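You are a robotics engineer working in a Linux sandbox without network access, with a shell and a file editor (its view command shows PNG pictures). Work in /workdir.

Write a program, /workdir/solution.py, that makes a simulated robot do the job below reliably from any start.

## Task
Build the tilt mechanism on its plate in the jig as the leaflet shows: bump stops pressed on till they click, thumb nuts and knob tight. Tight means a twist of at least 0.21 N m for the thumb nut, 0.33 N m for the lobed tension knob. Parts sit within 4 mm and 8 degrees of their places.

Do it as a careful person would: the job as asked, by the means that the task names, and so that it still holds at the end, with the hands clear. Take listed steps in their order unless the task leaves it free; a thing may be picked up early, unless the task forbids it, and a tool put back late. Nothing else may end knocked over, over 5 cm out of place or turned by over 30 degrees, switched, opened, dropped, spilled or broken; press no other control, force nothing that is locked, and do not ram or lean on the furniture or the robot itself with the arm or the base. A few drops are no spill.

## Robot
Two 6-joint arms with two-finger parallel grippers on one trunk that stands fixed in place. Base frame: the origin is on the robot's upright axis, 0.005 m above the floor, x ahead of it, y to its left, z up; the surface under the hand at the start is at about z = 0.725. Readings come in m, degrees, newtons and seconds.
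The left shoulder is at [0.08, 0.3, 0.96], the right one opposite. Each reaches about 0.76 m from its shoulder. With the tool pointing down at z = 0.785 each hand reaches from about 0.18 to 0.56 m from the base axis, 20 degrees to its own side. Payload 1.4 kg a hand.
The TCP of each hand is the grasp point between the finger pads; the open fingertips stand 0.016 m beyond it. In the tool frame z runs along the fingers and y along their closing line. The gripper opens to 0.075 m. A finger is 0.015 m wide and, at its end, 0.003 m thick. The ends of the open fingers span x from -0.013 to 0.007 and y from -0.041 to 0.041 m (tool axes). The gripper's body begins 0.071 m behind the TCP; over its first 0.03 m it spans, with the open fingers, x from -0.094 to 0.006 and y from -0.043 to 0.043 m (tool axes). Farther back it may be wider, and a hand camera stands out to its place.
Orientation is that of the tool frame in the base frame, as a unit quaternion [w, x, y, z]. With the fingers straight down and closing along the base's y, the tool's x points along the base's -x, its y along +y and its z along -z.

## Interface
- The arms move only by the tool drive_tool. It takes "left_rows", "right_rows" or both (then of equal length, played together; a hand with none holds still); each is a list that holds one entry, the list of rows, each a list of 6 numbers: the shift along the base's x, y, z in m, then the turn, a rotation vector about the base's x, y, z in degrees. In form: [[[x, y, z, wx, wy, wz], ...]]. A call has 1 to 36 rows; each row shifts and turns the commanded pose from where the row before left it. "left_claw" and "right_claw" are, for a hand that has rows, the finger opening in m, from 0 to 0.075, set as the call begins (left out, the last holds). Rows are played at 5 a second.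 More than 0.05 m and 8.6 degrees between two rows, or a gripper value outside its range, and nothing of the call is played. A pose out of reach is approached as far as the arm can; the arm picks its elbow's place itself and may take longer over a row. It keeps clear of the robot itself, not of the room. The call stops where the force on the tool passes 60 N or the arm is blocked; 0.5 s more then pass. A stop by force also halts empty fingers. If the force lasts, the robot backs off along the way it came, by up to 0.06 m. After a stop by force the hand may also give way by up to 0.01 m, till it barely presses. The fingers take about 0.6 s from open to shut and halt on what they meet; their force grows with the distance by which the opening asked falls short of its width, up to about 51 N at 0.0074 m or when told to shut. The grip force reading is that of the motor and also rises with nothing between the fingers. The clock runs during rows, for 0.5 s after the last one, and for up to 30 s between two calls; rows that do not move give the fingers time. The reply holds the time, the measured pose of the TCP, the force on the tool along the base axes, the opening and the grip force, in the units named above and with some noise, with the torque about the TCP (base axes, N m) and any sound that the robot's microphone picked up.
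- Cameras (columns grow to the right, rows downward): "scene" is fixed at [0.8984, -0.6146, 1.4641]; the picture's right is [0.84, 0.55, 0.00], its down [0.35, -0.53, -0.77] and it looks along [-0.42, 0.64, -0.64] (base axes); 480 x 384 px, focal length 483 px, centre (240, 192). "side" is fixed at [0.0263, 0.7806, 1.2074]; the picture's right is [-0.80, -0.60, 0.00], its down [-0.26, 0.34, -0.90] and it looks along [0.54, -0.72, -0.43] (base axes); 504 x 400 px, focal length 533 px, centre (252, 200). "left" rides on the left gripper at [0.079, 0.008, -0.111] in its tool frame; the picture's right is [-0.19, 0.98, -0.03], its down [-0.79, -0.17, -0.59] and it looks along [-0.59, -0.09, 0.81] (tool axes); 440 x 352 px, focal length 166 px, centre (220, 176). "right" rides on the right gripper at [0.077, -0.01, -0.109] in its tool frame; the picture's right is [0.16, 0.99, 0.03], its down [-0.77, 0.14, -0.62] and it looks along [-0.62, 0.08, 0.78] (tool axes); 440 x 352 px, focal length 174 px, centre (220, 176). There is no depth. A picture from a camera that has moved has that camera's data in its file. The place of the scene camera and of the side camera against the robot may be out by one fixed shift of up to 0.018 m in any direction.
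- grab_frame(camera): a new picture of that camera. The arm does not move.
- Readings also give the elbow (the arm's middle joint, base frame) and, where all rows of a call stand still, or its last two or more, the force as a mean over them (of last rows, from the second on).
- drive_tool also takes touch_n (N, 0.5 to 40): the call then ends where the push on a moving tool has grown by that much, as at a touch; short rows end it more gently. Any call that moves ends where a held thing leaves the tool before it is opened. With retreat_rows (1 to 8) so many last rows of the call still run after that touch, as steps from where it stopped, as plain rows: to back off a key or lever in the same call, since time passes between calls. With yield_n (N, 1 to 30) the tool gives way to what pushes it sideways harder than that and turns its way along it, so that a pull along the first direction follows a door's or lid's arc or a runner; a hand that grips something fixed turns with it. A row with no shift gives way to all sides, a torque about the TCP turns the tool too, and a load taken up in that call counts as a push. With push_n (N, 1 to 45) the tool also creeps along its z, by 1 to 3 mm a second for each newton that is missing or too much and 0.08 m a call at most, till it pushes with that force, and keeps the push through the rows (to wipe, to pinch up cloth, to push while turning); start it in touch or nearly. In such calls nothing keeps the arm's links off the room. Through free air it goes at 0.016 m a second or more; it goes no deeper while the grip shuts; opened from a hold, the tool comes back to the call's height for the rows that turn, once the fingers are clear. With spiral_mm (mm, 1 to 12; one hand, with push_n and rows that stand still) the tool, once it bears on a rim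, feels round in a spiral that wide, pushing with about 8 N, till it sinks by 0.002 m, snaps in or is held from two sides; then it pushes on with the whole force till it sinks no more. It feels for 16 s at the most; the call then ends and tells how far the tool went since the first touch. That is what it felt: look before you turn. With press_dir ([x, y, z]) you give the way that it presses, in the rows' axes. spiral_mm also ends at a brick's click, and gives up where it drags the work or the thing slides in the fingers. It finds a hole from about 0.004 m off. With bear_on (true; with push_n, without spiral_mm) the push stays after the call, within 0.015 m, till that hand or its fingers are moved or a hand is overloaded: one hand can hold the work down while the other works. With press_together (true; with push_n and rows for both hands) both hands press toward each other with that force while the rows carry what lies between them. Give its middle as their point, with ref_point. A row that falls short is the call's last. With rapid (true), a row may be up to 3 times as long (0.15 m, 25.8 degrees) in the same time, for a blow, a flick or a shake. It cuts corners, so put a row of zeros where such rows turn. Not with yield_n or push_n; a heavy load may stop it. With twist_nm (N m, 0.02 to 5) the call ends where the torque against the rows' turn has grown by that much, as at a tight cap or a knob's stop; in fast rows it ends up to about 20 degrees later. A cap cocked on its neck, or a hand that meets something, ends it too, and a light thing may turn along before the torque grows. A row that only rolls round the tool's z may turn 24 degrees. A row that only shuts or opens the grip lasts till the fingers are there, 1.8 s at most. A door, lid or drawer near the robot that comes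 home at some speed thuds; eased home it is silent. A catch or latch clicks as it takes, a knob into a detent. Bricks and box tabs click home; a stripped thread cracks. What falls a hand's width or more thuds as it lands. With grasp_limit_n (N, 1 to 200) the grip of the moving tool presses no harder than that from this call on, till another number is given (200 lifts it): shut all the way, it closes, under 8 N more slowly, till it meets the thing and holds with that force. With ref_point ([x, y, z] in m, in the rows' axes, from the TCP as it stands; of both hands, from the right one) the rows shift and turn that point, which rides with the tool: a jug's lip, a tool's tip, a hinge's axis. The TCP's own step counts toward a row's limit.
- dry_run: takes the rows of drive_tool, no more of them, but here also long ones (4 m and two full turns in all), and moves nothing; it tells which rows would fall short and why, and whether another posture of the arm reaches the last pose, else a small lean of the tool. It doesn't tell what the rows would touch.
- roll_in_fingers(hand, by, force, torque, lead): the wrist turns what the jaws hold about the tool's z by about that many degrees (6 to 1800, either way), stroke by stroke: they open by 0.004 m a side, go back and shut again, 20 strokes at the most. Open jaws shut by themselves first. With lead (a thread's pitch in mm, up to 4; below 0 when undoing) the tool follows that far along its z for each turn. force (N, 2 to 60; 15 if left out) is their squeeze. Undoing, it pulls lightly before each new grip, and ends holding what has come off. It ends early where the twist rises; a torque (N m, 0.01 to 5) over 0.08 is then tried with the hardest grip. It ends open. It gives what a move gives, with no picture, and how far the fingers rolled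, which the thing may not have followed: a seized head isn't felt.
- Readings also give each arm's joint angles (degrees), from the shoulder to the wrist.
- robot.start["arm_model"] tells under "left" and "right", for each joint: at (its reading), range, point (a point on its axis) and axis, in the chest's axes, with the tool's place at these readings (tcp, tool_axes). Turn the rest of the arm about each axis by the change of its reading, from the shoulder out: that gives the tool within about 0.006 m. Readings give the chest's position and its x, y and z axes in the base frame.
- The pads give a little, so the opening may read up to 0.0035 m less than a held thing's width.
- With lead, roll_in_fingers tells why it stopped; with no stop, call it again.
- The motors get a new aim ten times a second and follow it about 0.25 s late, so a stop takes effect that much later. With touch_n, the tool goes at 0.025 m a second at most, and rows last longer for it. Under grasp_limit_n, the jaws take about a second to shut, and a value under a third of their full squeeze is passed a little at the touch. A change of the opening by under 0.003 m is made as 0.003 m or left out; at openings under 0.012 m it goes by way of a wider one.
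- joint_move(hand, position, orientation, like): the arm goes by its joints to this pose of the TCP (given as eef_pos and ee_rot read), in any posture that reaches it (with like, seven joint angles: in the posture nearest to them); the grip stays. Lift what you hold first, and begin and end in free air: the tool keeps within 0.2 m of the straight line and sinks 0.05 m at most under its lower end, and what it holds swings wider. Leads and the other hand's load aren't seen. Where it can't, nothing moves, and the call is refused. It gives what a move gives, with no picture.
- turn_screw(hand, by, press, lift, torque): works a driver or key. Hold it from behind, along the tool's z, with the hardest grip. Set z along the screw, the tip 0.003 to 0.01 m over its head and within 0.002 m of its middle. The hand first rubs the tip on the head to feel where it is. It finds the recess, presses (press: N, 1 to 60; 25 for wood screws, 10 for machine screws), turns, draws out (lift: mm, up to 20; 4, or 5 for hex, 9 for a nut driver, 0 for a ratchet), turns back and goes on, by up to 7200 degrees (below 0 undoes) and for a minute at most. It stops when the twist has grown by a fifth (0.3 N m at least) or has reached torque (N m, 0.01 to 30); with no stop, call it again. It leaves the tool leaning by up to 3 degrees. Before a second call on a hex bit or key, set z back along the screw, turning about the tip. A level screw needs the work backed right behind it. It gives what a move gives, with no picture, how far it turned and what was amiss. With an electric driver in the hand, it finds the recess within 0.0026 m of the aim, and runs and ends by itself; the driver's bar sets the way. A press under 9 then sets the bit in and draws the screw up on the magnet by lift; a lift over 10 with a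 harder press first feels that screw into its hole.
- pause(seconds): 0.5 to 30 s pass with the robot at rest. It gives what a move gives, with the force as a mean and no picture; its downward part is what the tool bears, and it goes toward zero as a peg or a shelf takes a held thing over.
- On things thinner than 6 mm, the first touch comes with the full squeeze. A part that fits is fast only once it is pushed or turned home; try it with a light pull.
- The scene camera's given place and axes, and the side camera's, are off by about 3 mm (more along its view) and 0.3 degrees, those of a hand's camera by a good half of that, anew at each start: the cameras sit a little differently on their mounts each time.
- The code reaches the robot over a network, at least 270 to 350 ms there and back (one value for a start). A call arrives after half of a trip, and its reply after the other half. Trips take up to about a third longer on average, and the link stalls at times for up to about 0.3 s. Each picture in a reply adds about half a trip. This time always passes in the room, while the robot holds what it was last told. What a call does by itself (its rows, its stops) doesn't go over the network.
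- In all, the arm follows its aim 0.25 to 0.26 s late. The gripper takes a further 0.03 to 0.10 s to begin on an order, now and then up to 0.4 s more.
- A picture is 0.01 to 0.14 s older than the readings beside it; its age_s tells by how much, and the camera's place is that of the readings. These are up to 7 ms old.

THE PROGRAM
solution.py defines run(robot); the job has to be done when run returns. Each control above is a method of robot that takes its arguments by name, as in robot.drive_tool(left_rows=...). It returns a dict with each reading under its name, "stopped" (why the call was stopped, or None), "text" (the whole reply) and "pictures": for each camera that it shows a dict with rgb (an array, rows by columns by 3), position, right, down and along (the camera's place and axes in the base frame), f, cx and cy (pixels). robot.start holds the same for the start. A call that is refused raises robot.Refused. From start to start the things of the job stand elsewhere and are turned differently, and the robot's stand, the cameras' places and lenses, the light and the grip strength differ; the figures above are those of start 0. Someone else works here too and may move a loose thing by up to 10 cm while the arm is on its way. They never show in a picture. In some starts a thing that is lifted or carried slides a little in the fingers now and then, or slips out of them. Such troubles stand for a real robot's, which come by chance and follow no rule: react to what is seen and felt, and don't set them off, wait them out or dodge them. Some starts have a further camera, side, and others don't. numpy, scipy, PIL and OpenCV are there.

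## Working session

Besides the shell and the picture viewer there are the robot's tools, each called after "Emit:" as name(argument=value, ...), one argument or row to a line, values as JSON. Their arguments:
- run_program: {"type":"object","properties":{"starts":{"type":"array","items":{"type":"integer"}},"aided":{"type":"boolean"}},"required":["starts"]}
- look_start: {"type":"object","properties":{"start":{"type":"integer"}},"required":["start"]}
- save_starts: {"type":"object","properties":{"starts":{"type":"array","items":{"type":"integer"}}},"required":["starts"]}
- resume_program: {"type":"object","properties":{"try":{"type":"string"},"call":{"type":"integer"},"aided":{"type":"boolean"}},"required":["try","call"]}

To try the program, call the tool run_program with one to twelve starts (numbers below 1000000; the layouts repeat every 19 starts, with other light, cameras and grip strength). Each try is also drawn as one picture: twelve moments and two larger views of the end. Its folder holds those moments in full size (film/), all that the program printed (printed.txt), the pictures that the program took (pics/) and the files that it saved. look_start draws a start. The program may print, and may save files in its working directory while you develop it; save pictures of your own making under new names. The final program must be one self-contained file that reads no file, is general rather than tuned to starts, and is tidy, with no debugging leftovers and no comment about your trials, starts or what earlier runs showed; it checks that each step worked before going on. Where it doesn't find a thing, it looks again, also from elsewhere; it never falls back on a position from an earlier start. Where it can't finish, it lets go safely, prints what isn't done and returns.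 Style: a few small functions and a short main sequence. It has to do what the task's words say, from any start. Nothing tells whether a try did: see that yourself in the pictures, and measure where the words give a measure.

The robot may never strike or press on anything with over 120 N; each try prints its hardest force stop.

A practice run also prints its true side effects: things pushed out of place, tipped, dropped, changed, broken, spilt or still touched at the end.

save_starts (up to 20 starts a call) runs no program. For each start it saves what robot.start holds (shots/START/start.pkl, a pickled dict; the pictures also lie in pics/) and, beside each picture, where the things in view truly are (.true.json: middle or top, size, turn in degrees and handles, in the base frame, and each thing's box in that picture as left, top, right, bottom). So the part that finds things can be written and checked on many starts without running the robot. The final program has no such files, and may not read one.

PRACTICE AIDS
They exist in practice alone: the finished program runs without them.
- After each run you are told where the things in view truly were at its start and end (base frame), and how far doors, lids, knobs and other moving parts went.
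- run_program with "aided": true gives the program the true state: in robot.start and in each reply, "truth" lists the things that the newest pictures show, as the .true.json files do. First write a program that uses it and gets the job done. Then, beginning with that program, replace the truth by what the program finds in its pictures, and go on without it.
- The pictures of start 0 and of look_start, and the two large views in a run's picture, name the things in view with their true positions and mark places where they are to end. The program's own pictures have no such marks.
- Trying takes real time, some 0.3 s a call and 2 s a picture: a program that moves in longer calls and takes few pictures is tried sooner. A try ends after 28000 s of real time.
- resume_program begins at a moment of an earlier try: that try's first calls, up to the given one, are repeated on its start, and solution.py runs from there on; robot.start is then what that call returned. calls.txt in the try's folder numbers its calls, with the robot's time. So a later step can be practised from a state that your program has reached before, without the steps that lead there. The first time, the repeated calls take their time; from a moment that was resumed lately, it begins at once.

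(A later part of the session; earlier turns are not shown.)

```bash
cd /workdir && ls src dev && wc -l src/*.py
```

```text
dev:
__pycache__
ba.py
cr
cu.py
data.py
dry.py
ed.py
exp.py
fe.py
harness.py
inst.py
kin.py
lg
main_011.py
main_012.py
main_013.py
main_015.py
om.py
replay.py
rig0.py
sm
tw
util.py

src:
__pycache__
a_geometry.py
b_belief.py
c_view.py
d_shape.py
e_parts.py
f_hand.py
g_plan.py
h_find.py
i_bench.py
j_work.py
k_fit.py
l_job.py
  167 src/a_geometry.py
  100 src/b_belief.py
  172 src/c_view.py
   97 src/d_shape.py
  187 src/e_parts.py
  195 src/f_hand.py
  216 src/g_plan.py
  152 src/h_find.py
  129 src/i_bench.py
  137 src/j_work.py
  156 src/k_fit.py
  105 src/l_job.py
 1813 total
```

```bash
cd /workdir && cat src/a_geometry.py src/b_*.py src/c_*.py
```

```text
"""Build the tilt mechanism in its jig with two arms and their hand cameras.

Lengths are in mm and angles in degrees. A pose is a 4 x 4 matrix in the base frame.
"""
from collections import defaultdict, namedtuple
from copy import copy

import cv2
import numpy as np
from scipy.ndimage import gaussian_filter1d
from scipy.spatial.transform import Rotation

inv, norm = np.linalg.inv, np.linalg.norm
X, Y, Z = np.eye(3)


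class Failed(Exception):
    """A step did not work."""


# ---------------------------------------------------------------- poses

def shift(vector):
    vector = np.asarray(vector, float)
    pose = np.tile(np.eye(4), vector.shape[:-1] + (1, 1))
    pose[..., :3, 3] = vector
    return pose


def turn(axis, angle=1.0):
    vector = np.asarray(angle, float)[..., None] * axis
    pose = shift(0 * vector)
    matrix = Rotation.from_rotvec(vector.reshape(-1, 3), degrees=True).as_matrix()
    pose[..., :3, :3] = matrix.reshape(vector.shape + (3,))
    return pose


def place_of(pose):
    return pose[..., :3, 3]


def turn_of(pose):
    return Rotation.from_matrix(pose[..., :3, :3]).as_rotvec(degrees=True)


def tilt_of(pose):
    return np.degrees(np.arccos(np.clip(pose[..., 2, 2], -1, 1)))


def raised(pose, height):
    return shift(np.asarray(height, float)[..., None] * Z) @ pose


def scaled(pose, factor):
    """The same pose in another unit of length."""
    return shift((factor - 1) * place_of(pose)) @ pose


def carry(pose, points):
    """Points given in a pose's own frame, as seen from outside it."""
    points = np.asarray(points, float)
    if pose.ndim == 2:
        return points @ pose[:3, :3].T + pose[:3, 3]
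    return points @ np.swapaxes(pose[..., :3, :3], -1, -2) + pose[..., None, :3, 3]


def nudge(step):
    """The pose of a shift and a rotation vector, given as six numbers."""
    return shift(step[:3]) @ turn(np.asarray(step[3:], float))


def step_between(start, end):
    """The shift and the rotation vector, in base axes, from one pose to another."""
    return np.concatenate([place_of(end) - place_of(start), turn_of(end @ inv(start))], -1)


def stepped(pose, step):
    """The pose after such a step."""
    return shift(place_of(pose)) @ nudge(step) @ shift(-place_of(pose)) @ pose


def unit(vector):
    return vector / (norm(vector, axis=-1, keepdims=True) + 1e-12)


def heading_of(vector):
    return np.degrees(np.arctan2(vector[..., 1], vector[..., 0]))


def tool_pose(place, heading, lean):
    """Fingers down, swung forward by lean; their closing line lies level, across the heading."""
    return shift(place) @ turn(Z, heading) @ turn(Y, 180 - np.asarray(lean))


# ---------------------------------------------------------------- the arm

SHOULDER = {"left": np.array([60., 300, 960]), "right": np.array([60., -300, 960])}
JOINT_AXES = np.array([Z, Y, Y, Y, X, Z])
LINKS = np.array([[20., 0, 0], [0, 0, 264], [-60, 0, 245], [0, 0, 74], [0, 0, 0], [44, 0, 167]])
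JOINT_LOW, JOINT_HIGH = np.array([[-120, -88, 22, -88, -88, -118], [120, 118, 175, 88, 88, 118]])
GIVE = np.array([0.72, 0.72, 0.72, 5.3, 5.3, 5.3])  # how far each joint yields to one N m
STICTION = np.array([0.3, 0.6, 0.45, 0.38, 0.38, 0.38])  # how far the aim must lead a joint to break it loose


def link_poses(side, angles, base=np.eye(4), stretch=np.zeros(6)):
    """The pose at the end of each link; the last one is the tool's."""
    poses = [shift(SHOULDER[side]) @ base]
    for link in turn(JOINT_AXES, angles) @ shift(LINKS + stretch[:, None] * Z):
        poses.append(poses[-1] @ link)
    return np.array(poses[1:])


def joint_angles(side, pose):
    """Inverse kinematics of one or many poses; out of reach, the elbow comes out straight."""
    wrist = place_of(pose @ shift(-LINKS[5])) - SHOULDER[side]
    swing = heading_of(wrist)
    axes = (turn(Z, -swing) @ pose)[..., :3, :3]
    pitch = (np.arctan2(axes[..., 0, 2], axes[..., 2, 2]) + 0.5) % (2 * np.pi) - 0.5
    bend = -np.arcsin(np.clip(axes[..., 1, 2], -1, 1))
    roll = np.arctan2(axes[..., 1, 0], axes[..., 1, 1])
    out = norm(wrist[..., :2], axis=-1) - LINKS[0, 0] - LINKS[3, 2] * np.sin(pitch)
    up = wrist[..., 2] - LINKS[3, 2] * np.cos(pitch)
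    upper, fore = norm(LINKS[1]), norm(LINKS[2])
    elbow = np.arccos(np.clip((out ** 2 + up ** 2 - upper ** 2 - fore ** 2) / (2 * upper * fore), -1, 1))
    lift = np.arctan2(out, up) - np.arctan2(fore * np.sin(elbow), upper + fore * np.cos(elbow))
    elbow = elbow + np.arctan2(-LINKS[2, 0], LINKS[2, 2])
    return np.degrees(np.stack([np.radians(swing), lift, elbow, pitch - lift - elbow, bend, roll], -1))


def gravity_torques(side, angles):
    """Rough load on each joint in N m, which is what makes the arm sag."""
    poses = link_poses(side, angles)
    ends = place_of(poses)
    centres = np.array([(ends[0] + ends[1]) / 2, (ends[1] + ends[2]) / 2, ends[3], ends[3] + 70 * poses[5, :3, 2]])
    weights, borne_by = np.array([12, 12, 5, 8]), np.array([1, 2, 3, 5])
    torques = np.zeros(6)
    for joint in range(1, 6):
        moment = (weights * (borne_by >= joint)) @ (centres - ends[joint - 1]) / 1000
        torques[joint] = np.cross(Z, moment) @ poses[joint - 1, :3, :3] @ JOINT_AXES[joint]
    return torques


def pressing(side, angles):
    """How far the aim must lead each joint for the tool to press straight down with one newton."""
    poses = link_poses(side, angles)
    arms = place_of(poses[-1]) - np.r_[[SHOULDER[side]], place_of(poses[:-1])]
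    return GIVE * np.einsum("nij,nj,ni->n", poses[:, :3, :3], JOINT_AXES, np.cross(Z, arms)) / 1000


def line(side, start, goal):
    """Poses at short steps from one to another: the joints turn evenly, but the climb is steady and a short way straight."""
    first, last = joint_angles(side, np.array([start, goal]))
    shares = np.linspace(0, 1, int(max(norm(place_of(goal - start)) / 10, np.abs(last - first).max() / 5)) + 2)
    poses = np.array([link_poses(side, first + t * (last - first))[-1] for t in shares])
    straight = slice(0 if norm(place_of(goal - start)[:2]) < 60 else 2, 3)
    poses[:, straight, 3] = (place_of(start) + shares[:, None] * place_of(goal - start))[:, straight]
    return poses


def paced(poses, speed):
    """Poses along a line, one for each fifth of a second, easing in and out."""
    steps = step_between(poses[:-1], poses[1:])
    times = np.r_[0, np.cumsum(np.maximum(5 * norm(steps[:, :3], axis=1) / speed, norm(steps[:, 3:], axis=1) / 7.5) + 1e-6)]
    count = int(times[-1]) + 1
    shares = np.cumsum(np.convolve(np.ones(count), np.ones(min(count, 3))))
    stages = np.interp(shares / shares[-1] * times[-1], times, np.arange(len(times))) - 1e-9
    return [stepped(poses[int(stage)], stage % 1 * steps[int(stage)]) for stage in stages]
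from a_geometry import *
# ---------------------------------------------------------------- what the robot believes

class Belief:
    """Kalman filter over the jig's pose and size and over the errors of both arms' readings.

    The work is described in the jig's frame: origin under the plate's middle on the board's top,
    lengths as designed. The state is the jig's x, y, z, heading and size, then ARM_DOUBT for each arm.
    """
    ARM_DOUBT = np.array([
        [3, 3, 3, 0.3, 0.9, 0.3],  # the shoulder's pose
        [1.5, 1.5, 1.5, 2.5, 2.5, 2.5],  # joint offsets
        [0, 0.1, 0.06, 0.4, 0.4, 0],  # sag for each N m
        [0, 2.5, 2.5, 1, 0, 1],  # link lengths
        [1.5, 1.5, 2.2, 0.17, 0.17, 0.17],  # the camera's seat
        [0.12, 0.1, 0.1, 0.08, 0.1, 0.1]])  # play
    ARM = {"left": 5, "right": 41}

    def __init__(self):
        self.mean = np.r_[520, 0, 740, 0, 0.95, np.zeros(72)]
        self.cover = np.diag(np.r_[20, 20, 10, 4, 0.03, self.ARM_DOUBT.ravel(), self.ARM_DOUBT.ravel()] ** 2)

    @property
    def size(self):
        return self.mean[4]

    def to_base(self, pose):
        return shift(self.mean[:3]) @ turn(Z, self.mean[3]) @ scaled(pose, self.size)

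    def to_jig(self, pose):
        return scaled(turn(Z, -self.mean[3]) @ shift(-self.mean[:3]) @ pose, 1 / self.size)

    def errors(self, side):
        return self.mean[self.ARM[side]:][:36].reshape(6, 6)

    def tool(self, side, reading):
        """Where in the jig's frame a tool is that reads this pose."""
        base, offset, sag, stretch, _, play = self.errors(side)
        angles = joint_angles(side, reading)
        bent = link_poses(side, angles + offset + sag * gravity_torques(side, angles) + play, nudge(base), stretch)
        return self.to_jig(bent[-1] @ inv(link_poses(side, angles)[-1]) @ reading)

    def reading(self, side, pose):
        """What the tool reads when it is at this pose in the jig's frame."""
        reading = wanted = self.to_base(pose)
        for _ in range(4):
            reading = reading @ inv(self.to_base(self.tool(side, reading))) @ wanted
        return reading

    def seat(self, side, mount):
        """The camera's pose on its tool."""
        return scaled(mount @ nudge(self.errors(side)[4]), 1 / self.size)

    def expect(self, side, reading, mount):
        """The camera's pose in the jig's frame, and how it changes with the state."""
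        pose, slope = self.tool(side, reading) @ self.seat(side, mount), np.zeros((6, len(self.mean)))
        for i in np.r_[0:5, self.ARM[side] + np.flatnonzero(self.ARM_DOUBT)]:
            self.mean[i] += 1e-4
            slope[:, i] = step_between(pose, self.tool(side, reading) @ self.seat(side, mount)) / 1e-4
            self.mean[i] -= 1e-4
        return pose, slope

    def gain(self, slope, weight):
        return self.cover @ slope.T @ inv(np.eye(len(slope)) + weight @ slope @ self.cover @ slope.T) @ weight

    def narrow(self, gain, slope):
        self.cover = self.cover - gain @ slope @ self.cover
        self.cover = (self.cover + self.cover.T) / 2

    def learn(self, side, reading, mount, seen, weight):
        """Take in a camera pose found in a picture; weight is the picture's information on it."""
        prior = self.mean.copy()
        for _ in range(4):
            pose, slope = self.expect(side, reading, mount)
            miss, gain = step_between(pose, seen), self.gain(slope, weight)
            self.mean = prior + gain @ (miss + slope @ (self.mean - prior))
            if norm(miss) < 4:
                break
        self.narrow(gain, slope)

    def learn_seat(self, side, mount, miss, weight):
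        """Take in how far from their place the fingers show in the hand's own picture."""
        slope = np.zeros((3, len(self.mean)))
        slope[:, self.ARM[side] + 24:][:, :3] = -mount[:3, :3]
        gain = self.gain(slope, weight)
        self.mean = self.mean + gain @ miss
        self.narrow(gain, slope)

    def moved(self, side, change):
        """The play of each joint is forgotten as far as the arm has moved."""
        play = np.arange(30, 36) + self.ARM[side]
        keep = np.ones(len(self.mean))
        keep[play] = np.exp(-0.1 - (np.abs(change) + np.abs(change).mean()) / 10)
        self.mean = self.mean * keep
        self.cover = self.cover * np.outer(keep, keep)
        self.cover[play, play] += (1 - keep[play] ** 2) * self.ARM_DOUBT[5] ** 2

    def doubt_jig(self, amount):
        """The jig lies loose on the table and may have slid by about this much."""
        self.cover[[0, 1, 3], [0, 1, 3]] += (amount * np.array([1, 1, 0.25])) ** 2
from b_belief import *
# ---------------------------------------------------------------- pictures and the jig in them

PLATE_TOP, TABLE = 4, -12
BOARD = np.array([(180., -400), (180, 400), (-120, 400), (-120, -400)])
PLATE = np.array([(85., -120), (85, -92), (56, -60), (56, 20), (85, 46.3), (85, 120)])
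PLATE = np.r_[PLATE, PLATE[::-1] * [-1, 1]]
PLATE_EDGES = {1: (.08, .92), 2: (.04, .96), 3: (.08, .92), 4: (.04, .36), 5: (.06, .18), 11: (.06, .18)}


def camera_pose(picture):
    pose = shift(1000 * np.array(picture["position"]))
    axes = np.array([picture["right"], picture["down"], picture["along"]]).T
    pose[:3, :3] = Rotation.from_matrix(axes).as_matrix()
    return pose


class View:
    """A picture with its camera's pose in the jig's frame; free marks what the hand doesn't hide."""

    def __init__(self, picture, pose):
        self.pixels = np.array(picture["rgb"], np.uint8)
        self.focal, self.centre = picture["f"], np.array([picture["cx"], picture["cy"]]) - 0.5
        self.pose = pose
        self.free = np.pad(np.ones(np.subtract(self.pixels.shape[:2], 4), np.uint8), 2)

    @property
    def rgb(self):
        return np.float32(self.pixels)

    def depth(self, points):
        return (points - place_of(self.pose)) @ self.pose[:3, 2]

    def project(self, points):
        local = (points - place_of(self.pose)) @ self.pose[:3, :3]
        return self.focal * local[..., :2] / np.maximum(local[..., 2:], 1) + self.centre

    def without(self, solids):
        """The same view, but blind where these solids are."""
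        view = copy(self)
        view.free = self.free.copy()
        for corners in (solid.reshape(-1, 3) for solid in solids if self.depth(solid).max() > 10):
            hull = cv2.convexHull(self.project(corners).clip(-4000, 4000).round().astype(np.int32))
            cv2.fillConvexPoly(view.free, hull, 0)
            cv2.polylines(view.free, [hull], True, 0, 3)
        return view

    def shows(self, pixels):
        return sample(self.free, pixels, cv2.INTER_NEAREST) > 0

    def across(self, points, outward, along):
        """The unit normals in the picture of edges that run through these points."""
        pixels = self.project(points)
        normals = unit(self.project(points + along) - pixels)[..., ::-1] * [1, -1]
        return normals * np.sign(np.sum((self.project(points + outward) - pixels) * normals, -1))[..., None]

    def slopes(self, points, normals):
        """How many pixels each edge moves along its normal for a mm that its point moves."""
        local = (points - place_of(self.pose)) @ self.pose[:3, :3]
        back = -np.sum(normals * local[:, :2], 1) / local[:, 2]
        return (np.c_[normals, back] * self.focal / local[:, 2:]) @ self.pose[:3, :3].T


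def sample(image, pixels, method=cv2.INTER_LINEAR):
    """The image's values at an array of pixel places."""
    flat = np.asarray(pixels, np.float32).reshape(-1, 2).clip(-4000, 4000)
    grid = np.resize(flat, (len(flat) // 256 + 1, 256, 2))
    values = cv2.remap(image, grid, None, method, borderMode=cv2.BORDER_REPLICATE)
    return values.reshape((-1,) + image.shape[2:])[:len(flat)].reshape(pixels.shape[:-1] + image.shape[2:])


def woodness(rgb):
    red, blue = rgb[..., 0], rgb[..., 2]
    return np.clip(5 * (red - blue) / (red + blue + 40), 0, 1)


def edge_profiles(image, pixels, normals, reach):
    """Offsets along the normals, and the height of the image's step at each of them."""
    pitch, blur = (0.5, 0.8) if reach < 6 else (1.0, 2.5)
    offsets = np.arange(-reach - 3 * blur, reach + 3 * blur + 0.01, pitch)
    line = pixels[:, None] + normals[:, None] * offsets[:, None]
    aside = (normals[:, ::-1] * [1, -1])[:, None]
    values = sum(sample(image, line + k * aside, cv2.INTER_CUBIC) for k in (-1, 0, 1)) / 3
    return offsets, gaussian_filter1d(values, blur / pitch, axis=1, order=1) * 2.5 * blur / pitch


def strongest(offsets, steps, reach):
    """The offset and height of each profile's best step; the height is 0 where it has no peak."""
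    best = np.where(np.abs(offsets) <= reach, steps * (1 - 0.3 * (offsets / reach) ** 2), -np.inf).argmax(1)
    before, peak, after = (steps[np.arange(len(best)), best + k] for k in (-1, 0, 1))
    between = np.clip(0.5 * (before - after) / np.minimum(before - 2 * peak + after, -1e-9), -1, 1)
    return offsets[best] + between * (offsets[1] - offsets[0]), peak * (peak >= np.maximum(before, after))


def jig_outline():
    """Points on the plate's and the board's outline: place, direction, and the height of the edge's foot."""
    pieces = [(BOARD[i], BOARD[(i + 1) % 4], (.01, .99), 0, -10.6, 8) for i in range(4)]
    for i, span in PLATE_EDGES.items():
        a, b = PLATE[i], PLATE[(i + 1) % 12]
        pieces += [(a, b, span, PLATE_TOP, 0, 3), (b * [-1, 1], a * [-1, 1], 1 - np.array(span), PLATE_TOP, 0, 3)]
    rows = [[*(a + t * (b - a)), top, *unit(b - a), 0, foot] for a, b, span, top, foot, gap in pieces
            for t in np.linspace(*span, int(norm(b - a) * abs(span[1] - span[0]) / gap) + 1)]
    return np.split(np.array(rows), [3, 6], axis=1)


JIG_OUTLINE = jig_outline()


def jig_edges(view, reach):
    """The outline's points that show as edges: the points, the pixels found and their normals."""
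    points, along, foot = JIG_OUTLINE
    outward, on_plate = np.cross(along, Z), points[:, 2] > 0
    facing = np.sum((place_of(view.pose) - points) * outward, 1) > 0
    points = np.where(facing[:, None], np.c_[points[:, :2], foot], points)
    pixels, normals = view.project(points), view.across(points, outward, along)
    keep = view.shows(pixels) & (view.depth(points) > 30)
    points, pixels, normals, on_plate = points[keep], pixels[keep], normals[keep], on_plate[keep]
    if len(points) < 10:
        return points, pixels, normals
    red, _, blue = cv2.split(view.rgb)
    layers = np.dstack([red / 100, (blue - red) / 50]) if reach < 6 else woodness(view.rgb)[..., None] * np.float32([1, -1])
    offsets, steps = edge_profiles(layers, pixels, normals, reach)
    offsets, heights = strongest(offsets, np.where(on_plate[:, None], steps[..., 0], steps[..., 1]), reach)
    good = heights > 0.25
    return points[good], (pixels + normals * (offsets + 0.18)[:, None])[good], normals[good]


def track_jig(view, cover):
    """Move the view's pose till the jig's outline lies on its edges.

    Returns the picture's information on that pose and how many points agree.
    """
    expected, weight, agree = view.pose, np.zeros((6, 6)), 0
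    doubt = np.sqrt(np.trace(cover[:3, :3]) + 9 * np.trace(cover[3:, 3:]))
    for reach in [r for r in (40, 30, 20, 12, 8) if r < 4 * doubt] + [5, 3, 2.5]:
        points, found, normals = jig_edges(view, reach)
        if len(points) < 10:
            return np.zeros((6, 6)), 0
        spread = max(reach / 6, 0.4)
        for _ in range(4):
            miss = np.sum((view.project(points) - found) * normals, 1)
            slopes = view.slopes(points, normals)
            slopes = np.c_[-slopes, np.radians(np.cross(slopes, points - place_of(view.pose)))]
            trust = 0.5 / (spread ** 2 + miss ** 2)
            weight = slopes.T @ (slopes * trust[:, None])
            pull = slopes.T @ (trust * miss) + inv(cover) @ step_between(expected, view.pose)
            view.pose = stepped(view.pose, -np.linalg.solve(weight + inv(cover), pull))
        agree = np.sum(np.abs(miss) < 0.7)
    return weight, agree


def plan_points(xs, ys, height):
    """A level grid of points: rows run along x, columns along y."""
    return np.stack(np.broadcast_arrays(xs[:, None], ys[None, :], float(height)), -1)


def search_jig(view, reach):
    """Where the jig's pattern of wood fits best, as a pose in the frame that the view now has."""
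    xs, ys = np.arange(-200 - reach, 261 + reach, 4.), np.arange(-480 - reach, 481 + reach, 4.)
    points = plan_points(xs, ys, 0)
    pixels = view.project(points)
    wood = (sample(woodness(view.rgb), pixels) - 0.4) * (view.shows(pixels) & (view.depth(points) > 30))
    fits = []
    for heading in np.arange(-24, 25, 2.):
        pattern = np.full((116, 241), -0.5, np.float32)
        for outline, value in ((BOARD, 1), (PLATE, -3)):
            corners = (outline @ turn(Z, heading)[:2, :2].T + [200, 480]) / 4
            cv2.fillPoly(pattern, [corners[:, ::-1].round().astype(np.int32)], value)
        _, score, _, (column, row) = cv2.minMaxLoc(cv2.matchTemplate(np.float32(wood), pattern, cv2.TM_CCORR))
        fits.append((score, 4 * row - reach, 4 * column - reach, heading))
    _, x, y, heading = max(fits)
    return shift([x, y, 0]) @ turn(Z, heading)
```

```bash
cd /workdir && cat src/d_shape.py src/e_parts.py
```

```text
from c_view import *
# ---------------------------------------------------------------- shapes, and fitting them to pictures

def circle(count=24):
    return carry(turn(Z, np.arange(count) * 360 / count), [X / 2])[:, 0, :2]


def loft(outline, *levels):
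    """A solid as a stack of counter-clockwise rings: the outline at each scale and height."""
    return np.array([np.c_[scale * np.array(outline), np.full(len(outline), z)] for scale, z in levels])


def drum(diameter, low, high, x=0, y=0):
    return loft(circle(12 if diameter < 10 else 24), (diameter, low), (diameter, high)) + [x, y, 0]


def block(xs, ys, zs):
    return loft([(xs[0], ys[0]), (xs[1], ys[0]), (xs[1], ys[1]), (xs[0], ys[1])], (1, zs[0]), (1, zs[1]))


def rod(*levels):
    return carry(turn(Y, 90), loft(circle(), *levels))


def edges_of(solid, hole):
    """Rows of a point on an edge, its direction, the normals of its two faces, its length and whether it is sharp."""
    runs = np.roll(solid, -1, 1) - solid
    up = unit(np.cross(solid[0], runs[0]).sum(0)) + 0 * solid[:1]
    sides = unit(np.cross(runs[:-1], np.diff(solid, axis=0)))
    faces = np.r_[-up, up][:len(solid)] if hole else np.r_[-up, sides, up]
    edges = [(solid, runs, faces, faces)] if hole else [
        (solid, runs, faces[1:], faces[:-1]), (solid[:-1], np.diff(solid, axis=0), np.roll(sides, 1, 1), sides)]
    rows = []
    for start, run, first, second in np.concatenate([np.stack(edge, -2).reshape(-1, 4, 3) for edge in edges]):
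        count = int(norm(run) / min(3.5 + norm(run) / 25, 10)) + 1
        if hole or np.cross(first, second) @ run > 1e-6:
            rows += [np.r_[start + (k + 0.5) / count * run, unit(run), first, second, norm(run) / count,
                           hole or first @ second < 0.6] for k in range(count)]
    return rows


class Shape:
    """Solids, the holes through them, and solids that are mostly out of sight."""

    def __init__(self, solids, holes=(), hidden=()):
        self.solids = [*solids, *hidden]
        self.corners = np.concatenate([solid.reshape(-1, 3) for solid in self.solids])
        rows = np.array(sum([edges_of(s, False) for s in solids] + [edges_of(h, True) for h in holes], []))
        self.points, self.along, self.first, self.second = np.split(rows[:, :12], 4, axis=1)
        self.length, self.sharp = rows[:, 12], rows[:, 13] > 0

    def edges(self, poses, view):
        """The edge points that face a view: whose pose they are, their places, normals in the picture, lengths in pixels."""
        sight = carry(inv(poses), [place_of(view.pose)]) - self.points
        first, second = np.sum(sight * self.first, -1) > 0, np.sum(sight * self.second, -1) > 0
        owner, index = np.nonzero((first != second) | (first & self.sharp))
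        points, along = (np.einsum("nij,nj->ni", poses[owner, :3, :3], local[index]) for local in (self.points, self.along))
        points += place_of(poses)[owner]
        run = view.project(points + along) - view.project(points)
        return owner, points, unit(run)[:, ::-1] * [1, -1], norm(run, axis=1) * self.length[index]


def find_edges(shape, pose, view, reach):
    """The shape's edge points with the pixels found for them, their normals and weights."""
    _, points, normals, length = shape.edges(pose[None], view)
    pixels = view.project(points)
    keep = view.shows(pixels) & (view.depth(points) > 30)
    points, normals, pixels, weights = points[keep], normals[keep], pixels[keep], (np.minimum(length, 3) / 3)[keep]
    if not keep.any():
        return points, pixels, normals, weights, weights
    offsets, steps = edge_profiles(view.rgb, pixels, normals, reach)
    offsets, heights = strongest(offsets, norm(steps, axis=-1), reach)
    return points, pixels + normals * offsets[:, None], normals, weights, heights ** 2 / (heights ** 2 + 25 ** 2)


def fit_shape(shape, pose, views, cover, reaches=(3, 2, 1.5, 1.5), expected=None):
    """Move a shape onto its edges in the views; cover tells how far it may be from where it is expected.

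    Returns the pose, the pictures' information on it and the share of edges that were found.
    """
    expected = pose if expected is None else expected
    for reach in reaches:
        found = [(view, *find_edges(shape, pose, view, reach)) for view in views]
        start, spread = pose, max(reach / 4, 0.4)
        for _ in range(3):
            weight, pull, agree, total = np.zeros((6, 6)), inv(cover) @ step_between(expected, pose), 0, 1e-9
            for view, points, pixels, normals, share, clear in found:
                points = carry(pose @ inv(start), points)
                miss = np.sum((view.project(points) - pixels) * normals, 1)
                slopes = view.slopes(points, normals)
                slopes = np.c_[slopes, np.radians(np.cross(points - place_of(pose), slopes))]
                trust = share * clear / (spread ** 2 + miss ** 2)
                weight += slopes.T @ (slopes * trust[:, None])
                pull += slopes.T @ (trust * miss)
                agree, total = agree + np.sum(share * clear * (np.abs(miss) < 0.8)), total + share.sum()
            pose = stepped(pose, -np.linalg.solve(weight + inv(cover), pull))
    return pose, weight, agree / total
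from d_shape import *
# ---------------------------------------------------------------- the jig and the parts

STUDS = [(28, 88), (-28, 88), (28, -80), (-28, -80)]
LONG_STUD = (0, -32)
LONG_STUD_SOLID = drum(8, 0, 99, *LONG_STUD)
FIXTURES = [
    loft(BOARD, (1, TABLE), (1, 0)), loft(PLATE, (1, 0), (1, PLATE_TOP)), LONG_STUD_SOLID, drum(6, 0, 15, 0, 32),
    *[drum(6, 0, 47, *stud) for stud in STUDS],
    *[drum(6, 0, 14, x, -32) for x in (-30, 30)],
    *[block((x - 10, x + 10), (-12, 20), (0, 10)) for x in (-30, 30)],
    *[block((x - 2, x + 2), (46, 66), (0, 28)) for x in (-30, 70)],
    *[block((-49, 49), (y - 7, y + 7), (0, 7)) for y in (-128, 128)],
    *[block((x - 7, x + 7), (y - 12, y + 12), (0, 7)) for x in (-92, 92) for y in (-104, 90)],
    *[drum(6, 0, 12, 74, y) for y in (172, 218, 264, 310)],
    *[drum(12, 0, 15, x, y) for x, y in ((20, 215), (90, -170), (91, -235), (95, -310))],
    *[block((x - 4, x + 4), (y - 12, y + 12), (0, 22)) for x, y in ((-68, 296), (-11, 296), (-50, 365), (60, 365))],
    *[block((-36, 36), (y - 4, y + 4), (0, 12)) for y in (-216, -316)], block((-24, -16), (334, 342), (0, 18))]


def spins(count, span=360):
    return turn(Z, np.arange(count) * span / count)


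SPINS, HALF_TURNS, ON_SIDE, ON_HEAD = spins(24), spins(2), turn(Y, 90), turn(Y, 180)
# Colours against the table's: the least and most of ln(red / green), ln(green / blue) and ln(brightness).
RED = [(0.5, 0.1, -1.5), (1.5, 3, 0.3)]
BRASS = [(0.1, 0.45, -2), (0.55, 3, 0.6)]
BLUE = [(-1.5, -1, -1.8), (0.05, -0.15, 0)]
WHITE = [(-0.05, -0.07, -0.55), (0.11, 0.15, 0.7)]
BLACK = [(-0.15, -0.15, -2.5), (0.2, 0.25, -0.75)]
SLATE = [(-0.12, -0.16, -1.2), (0.04, 0.02, 0.1)]
MIRROR = [(-0.06, -0.08, -1.2), (0.28, 0.45, 0.15)]


class Kind:
    """A kind of part, standing upright on its origin.

    Each grip is a closing line (None: any line across z), the point for the pads' middle and the width there.
    Its twins are the poses in which it works the same, its rests those in which it can lie on level ground.
    """

    def __init__(self, name, colour, sure_score, shape, grips, twins, rests):
        self.name, self.colour, self.sure_score, self.shape, self.grips = name, np.array(colour), sure_score, shape, grips
        self.twins, self.round, self.reversible = twins, len(twins) >= len(SPINS), len(twins) > len(SPINS)
        self.size = np.ptp(shape.corners, axis=0)
        self.sway = min(0.55 * np.degrees(np.arctan2(self.size[:2].min(), self.size[2])), 17)
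        self.middle = (shape.corners.min(0) + shape.corners.max(0)) / 2
        self.rests = self.set_down(np.concatenate(rests))

    def coloured(self, colours):
        return np.all((colours > self.colour[0]) & (colours < self.colour[1]), 1)

    def nearest_twin(self, pose, other):
        """Of the poses that are as good as this one, the most like the other."""
        twins = pose @ self.twins
        twin = twins[norm(turn_of(twins @ inv(other)), axis=1).argmin()]
        return twin @ turn(Z, self.round * turn_of(inv(twin) @ other)[2])

    def set_down(self, poses):
        """These poses, shifted so that the part's middle is over the origin and its lowest point at zero height."""
        poses = shift(-carry(poses, [self.middle])[:, 0]) @ poses
        return shift(-carry(poses, self.shape.corners)[..., 2].min(1)[:, None] * Z) @ poses


def tube(name, colour, sure_score, width, height, bore, grip_height):
    """A round part that works either way up."""
    return Kind(name, colour, sure_score, Shape([drum(width, 0, height)], [drum(bore, 0, height)]),
                [(None, grip_height * Z, width), (None, (height - grip_height) * Z, width), (Z, height / 2 * Z, height)],
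                np.r_[SPINS, SPINS @ shift(height * Z) @ ON_HEAD], [SPINS[:1], spins(12, 180) @ ON_SIDE])


SADDLE = [(-12, 0), (12, 0), (12, 22), (7.2, 22), (5.4, 18.3), (5.4, 10), (-5.4, 10), (-5.4, 18.3), (-7.2, 22), (-12, 22)]
LOBES = circle(36) * (44.6 + 3.1 * np.cos(np.arange(36) * np.pi / 3))[:, None]

STOP = Kind("bump stop", RED, 0.5, Shape([loft(circle(), (16, 0), (16, 17), (10, 21))], [drum(6.6, 0, 21)[:1]]),
            [(None, 11 * Z, 16), (Z, 10.5 * Z, 21)], SPINS, [[np.eye(4), ON_HEAD], SPINS @ ON_SIDE])
BUSH = Kind("saddle bush", WHITE, 0.45, Shape([carry(turn(Z, 90) @ turn(X, 90), loft(SADDLE, (1, -6), (1, 6)))]),
            [(Y, 16 * Z, 24), (X, 16 * Z, 12), (Z, 11 * Z, 22)], HALF_TURNS,
            [spins(12, 180), spins(12, 180) @ ON_HEAD, SPINS @ ON_SIDE, SPINS @ turn(X, 90)])
PIN = Kind("pivot pin", MIRROR, 0.5, Shape([rod((14, -42), (14, -38), (10, -38), (10, 38), (14, 38), (14, 42))]),
           [(Y, np.array([x, 0, 1.]), 10) for x in (-5, 5)], (HALF_TURNS[:, None] @ turn(X, np.arange(-18, 19, 9))).reshape(-1, 4, 4),
           [spins(36, 180)])
SMALL_SPRING = tube("small spring", BRASS, 0.38, 12.2, 14.6, 8.5, 10)
LEVER = Kind("height lever rod", MIRROR, 0.56,
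             Shape([rod((8, -45), (8, -39), (14, -39), (14, -35), (8, -35), (8, -25), (14, -25), (14, -21), (8, -21), (8, 105)),
                    block((-7, 7), (-34, -4), (-1.5, 1.5)), block((105, 139), (-10.5, 10.5), (-3, 3))]),
             [(Y, np.array([35, 0, 1.]), 8)], SPINS[:1], [spins(96)])
SLEEVE = tube("spacer sleeve", MIRROR, 0.54, 14, 30, 6.5, 21)
COVER = Kind("mechanism cover", SLATE, 0.55,
             Shape([block((-42, 42), (-99, 99), (0, 4)), drum(38, 4, 30, 0, 28)],
                   [drum(7.5, 0, 4, x, y - 4) for x, y in STUDS] + [drum(9.3, 0, 4, 0, -36), drum(28.5, 4, 30, 0, 28)[1:]]),
             [(None, np.array([0, 28, 17.]), 38)], SPINS[:1], [spins(96)])
NUT = Kind("thumb nut", BRASS, 0.55, Shape([drum(21.6, 4, 13)], [drum(6, 0, 13), drum(13, 0, 4)[:1]], [drum(13, 0, 4)]),
           [(None, 11 * Z, 22), (None, 7 * Z, 22), (Z, 6.5 * Z, 13)], SPINS, [[np.eye(4), ON_HEAD], SPINS @ ON_SIDE])
TENSION_SPRING = tube("tension spring", BLUE, 0.42, 21.6, 39.5, 14.5, 28)
DISC = tube("thrust disc", WHITE, 0.66, 32, 8, 9.2, 7)
KNOB = Kind("tension knob", BLACK, 0.62, Shape([loft(LOBES, (1, 9), (1, 28), (0.82, 32))], [], [drum(25, 0, 9)]),
            [(turn(Z, angle)[:3, 0], 20 * Z, 43 if angle % 60 else 47.7) for angle in range(0, 180, 30)], spins(6),
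            [spins(5, 60), spins(5, 60) @ ON_HEAD, SPINS @ ON_SIDE @ turn(Z, 30)])
COVER.rests = shift(12 * Z) @ COVER.rests

# Where the parts go, in the leaflet's order, from how far above that they first meet their seat, and the push to get them in.
Seat = namedtuple("Seat", "kind pose rim force")
SEATS = [
    *[Seat(STOP, shift([x, -32, 4]), 10, 10) for x in (30, -30)],
    *[Seat(BUSH, shift([x, 4, 4]), 6, 14) for x in (30, -30)],
    Seat(PIN, shift([0, 4, 19.5]), 11, 5),
    Seat(SMALL_SPRING, shift([0, 32, 4]), 11, 3),
    Seat(LEVER, shift([0, 56, 20.5]), 11, 4),
    *[Seat(SLEEVE, shift([*stud, 4]), 43, 5) for stud in STUDS[::-1]],
    Seat(COVER, shift([0, 4, 34]), 65, 6),
    *[Seat(NUT, shift([*stud, 38]), 9, 5) for stud in STUDS],
    Seat(TENSION_SPRING, shift([*LONG_STUD, 38]), 61, 3),
    Seat(DISC, shift([*LONG_STUD, 78]), 21, 3),
    Seat(KNOB, shift([*LONG_STUD, 86]), 13, 5)]
TORQUES = {NUT: 0.21, KNOB: 0.33}
HOMES = {PIN: shift([-40, 296, 19.5]), LEVER: shift([-20, 365, 19.5]), DISC: shift([90, -235, 6])}


class Part:
    def __init__(self, kind, pose, score=1):
        self.kind, self.pose, self.score, self.fitted, self.failures, self.moves = kind, pose, score, False, [], 0

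    def overlaps(self, other):
        """Whether either part's middle lies in or close to the other's box."""
        return any(np.all(np.abs(carry(inv(a.pose), b.middle) - a.kind.middle) < a.kind.size / 2 + 4)
                   for a, b in ((self, other), (other, self)))

    @property
    def sure(self):
        return self.score > self.kind.sure_score

    @property
    def lying(self):
        return 20 < tilt_of(self.pose) < 160

    @property
    def middle(self):
        return carry(self.pose, self.kind.middle)

    @property
    def rests(self):
        """The ways in which the part can lie where it is."""
        return shift([*self.middle[:2], BARE.floor(self.middle)]) @ self.kind.rests

    @property
    def solids(self):
        return [carry(self.pose, solid) for solid in self.kind.shape.solids]


def solids_of(parts):
    return [solid for part in parts for solid in part.solids]


class Ground:
    """A map of the heights of the table, the jig and these solids: half mm over the table for each square mm."""
    CORNER, SIZE = np.array([-450, -700]), (950, 1400)

    def __init__(self, solids=()):
        self.maps = {0: np.zeros(self.SIZE, np.uint16)}
        for solid in sorted([*FIXTURES, *solids], key=lambda s: s[..., 2].max()):
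            rings = (solid[..., :2] - self.CORNER)[..., ::-1].round().astype(np.int32)
            outline = rings[0] if np.ptp(rings, axis=0).max() < 1 else cv2.convexHull(rings.reshape(-1, 2))
            cv2.fillPoly(self.maps[0], [outline], 2 * float(solid[..., 2].max() - TABLE))

    def height(self, points, margin=0):
        """The greatest height within the margin round each point, or the least for a margin below zero."""
        if margin not in self.maps:
            disc = cv2.getStructuringElement(cv2.MORPH_ELLIPSE, (2 * abs(margin) + 1,) * 2)
            self.maps[margin] = (cv2.dilate if margin > 0 else cv2.erode)(self.maps[0], disc)
        rows, columns = ((points[..., k] + (0.5 - self.CORNER[k])).astype(int).clip(0, self.SIZE[k] - 1) for k in (0, 1))
        return self.maps[margin][rows, columns] / 2 + TABLE

    def floor(self, points):
        """The height without what is too narrow to stand on."""
        if "floor" not in self.maps:
            self.maps["floor"] = cv2.morphologyEx(self.maps[0], cv2.MORPH_OPEN, np.ones((25, 25)))
        return self.height(points, "floor")

    def headroom(self, poses, points, margin):
        """How far each pose could sink before one of its points comes down on something."""
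        points = carry(poses, points)
        return (points[..., 2] - self.height(points, margin)).min(-1)


BARE = Ground()
```

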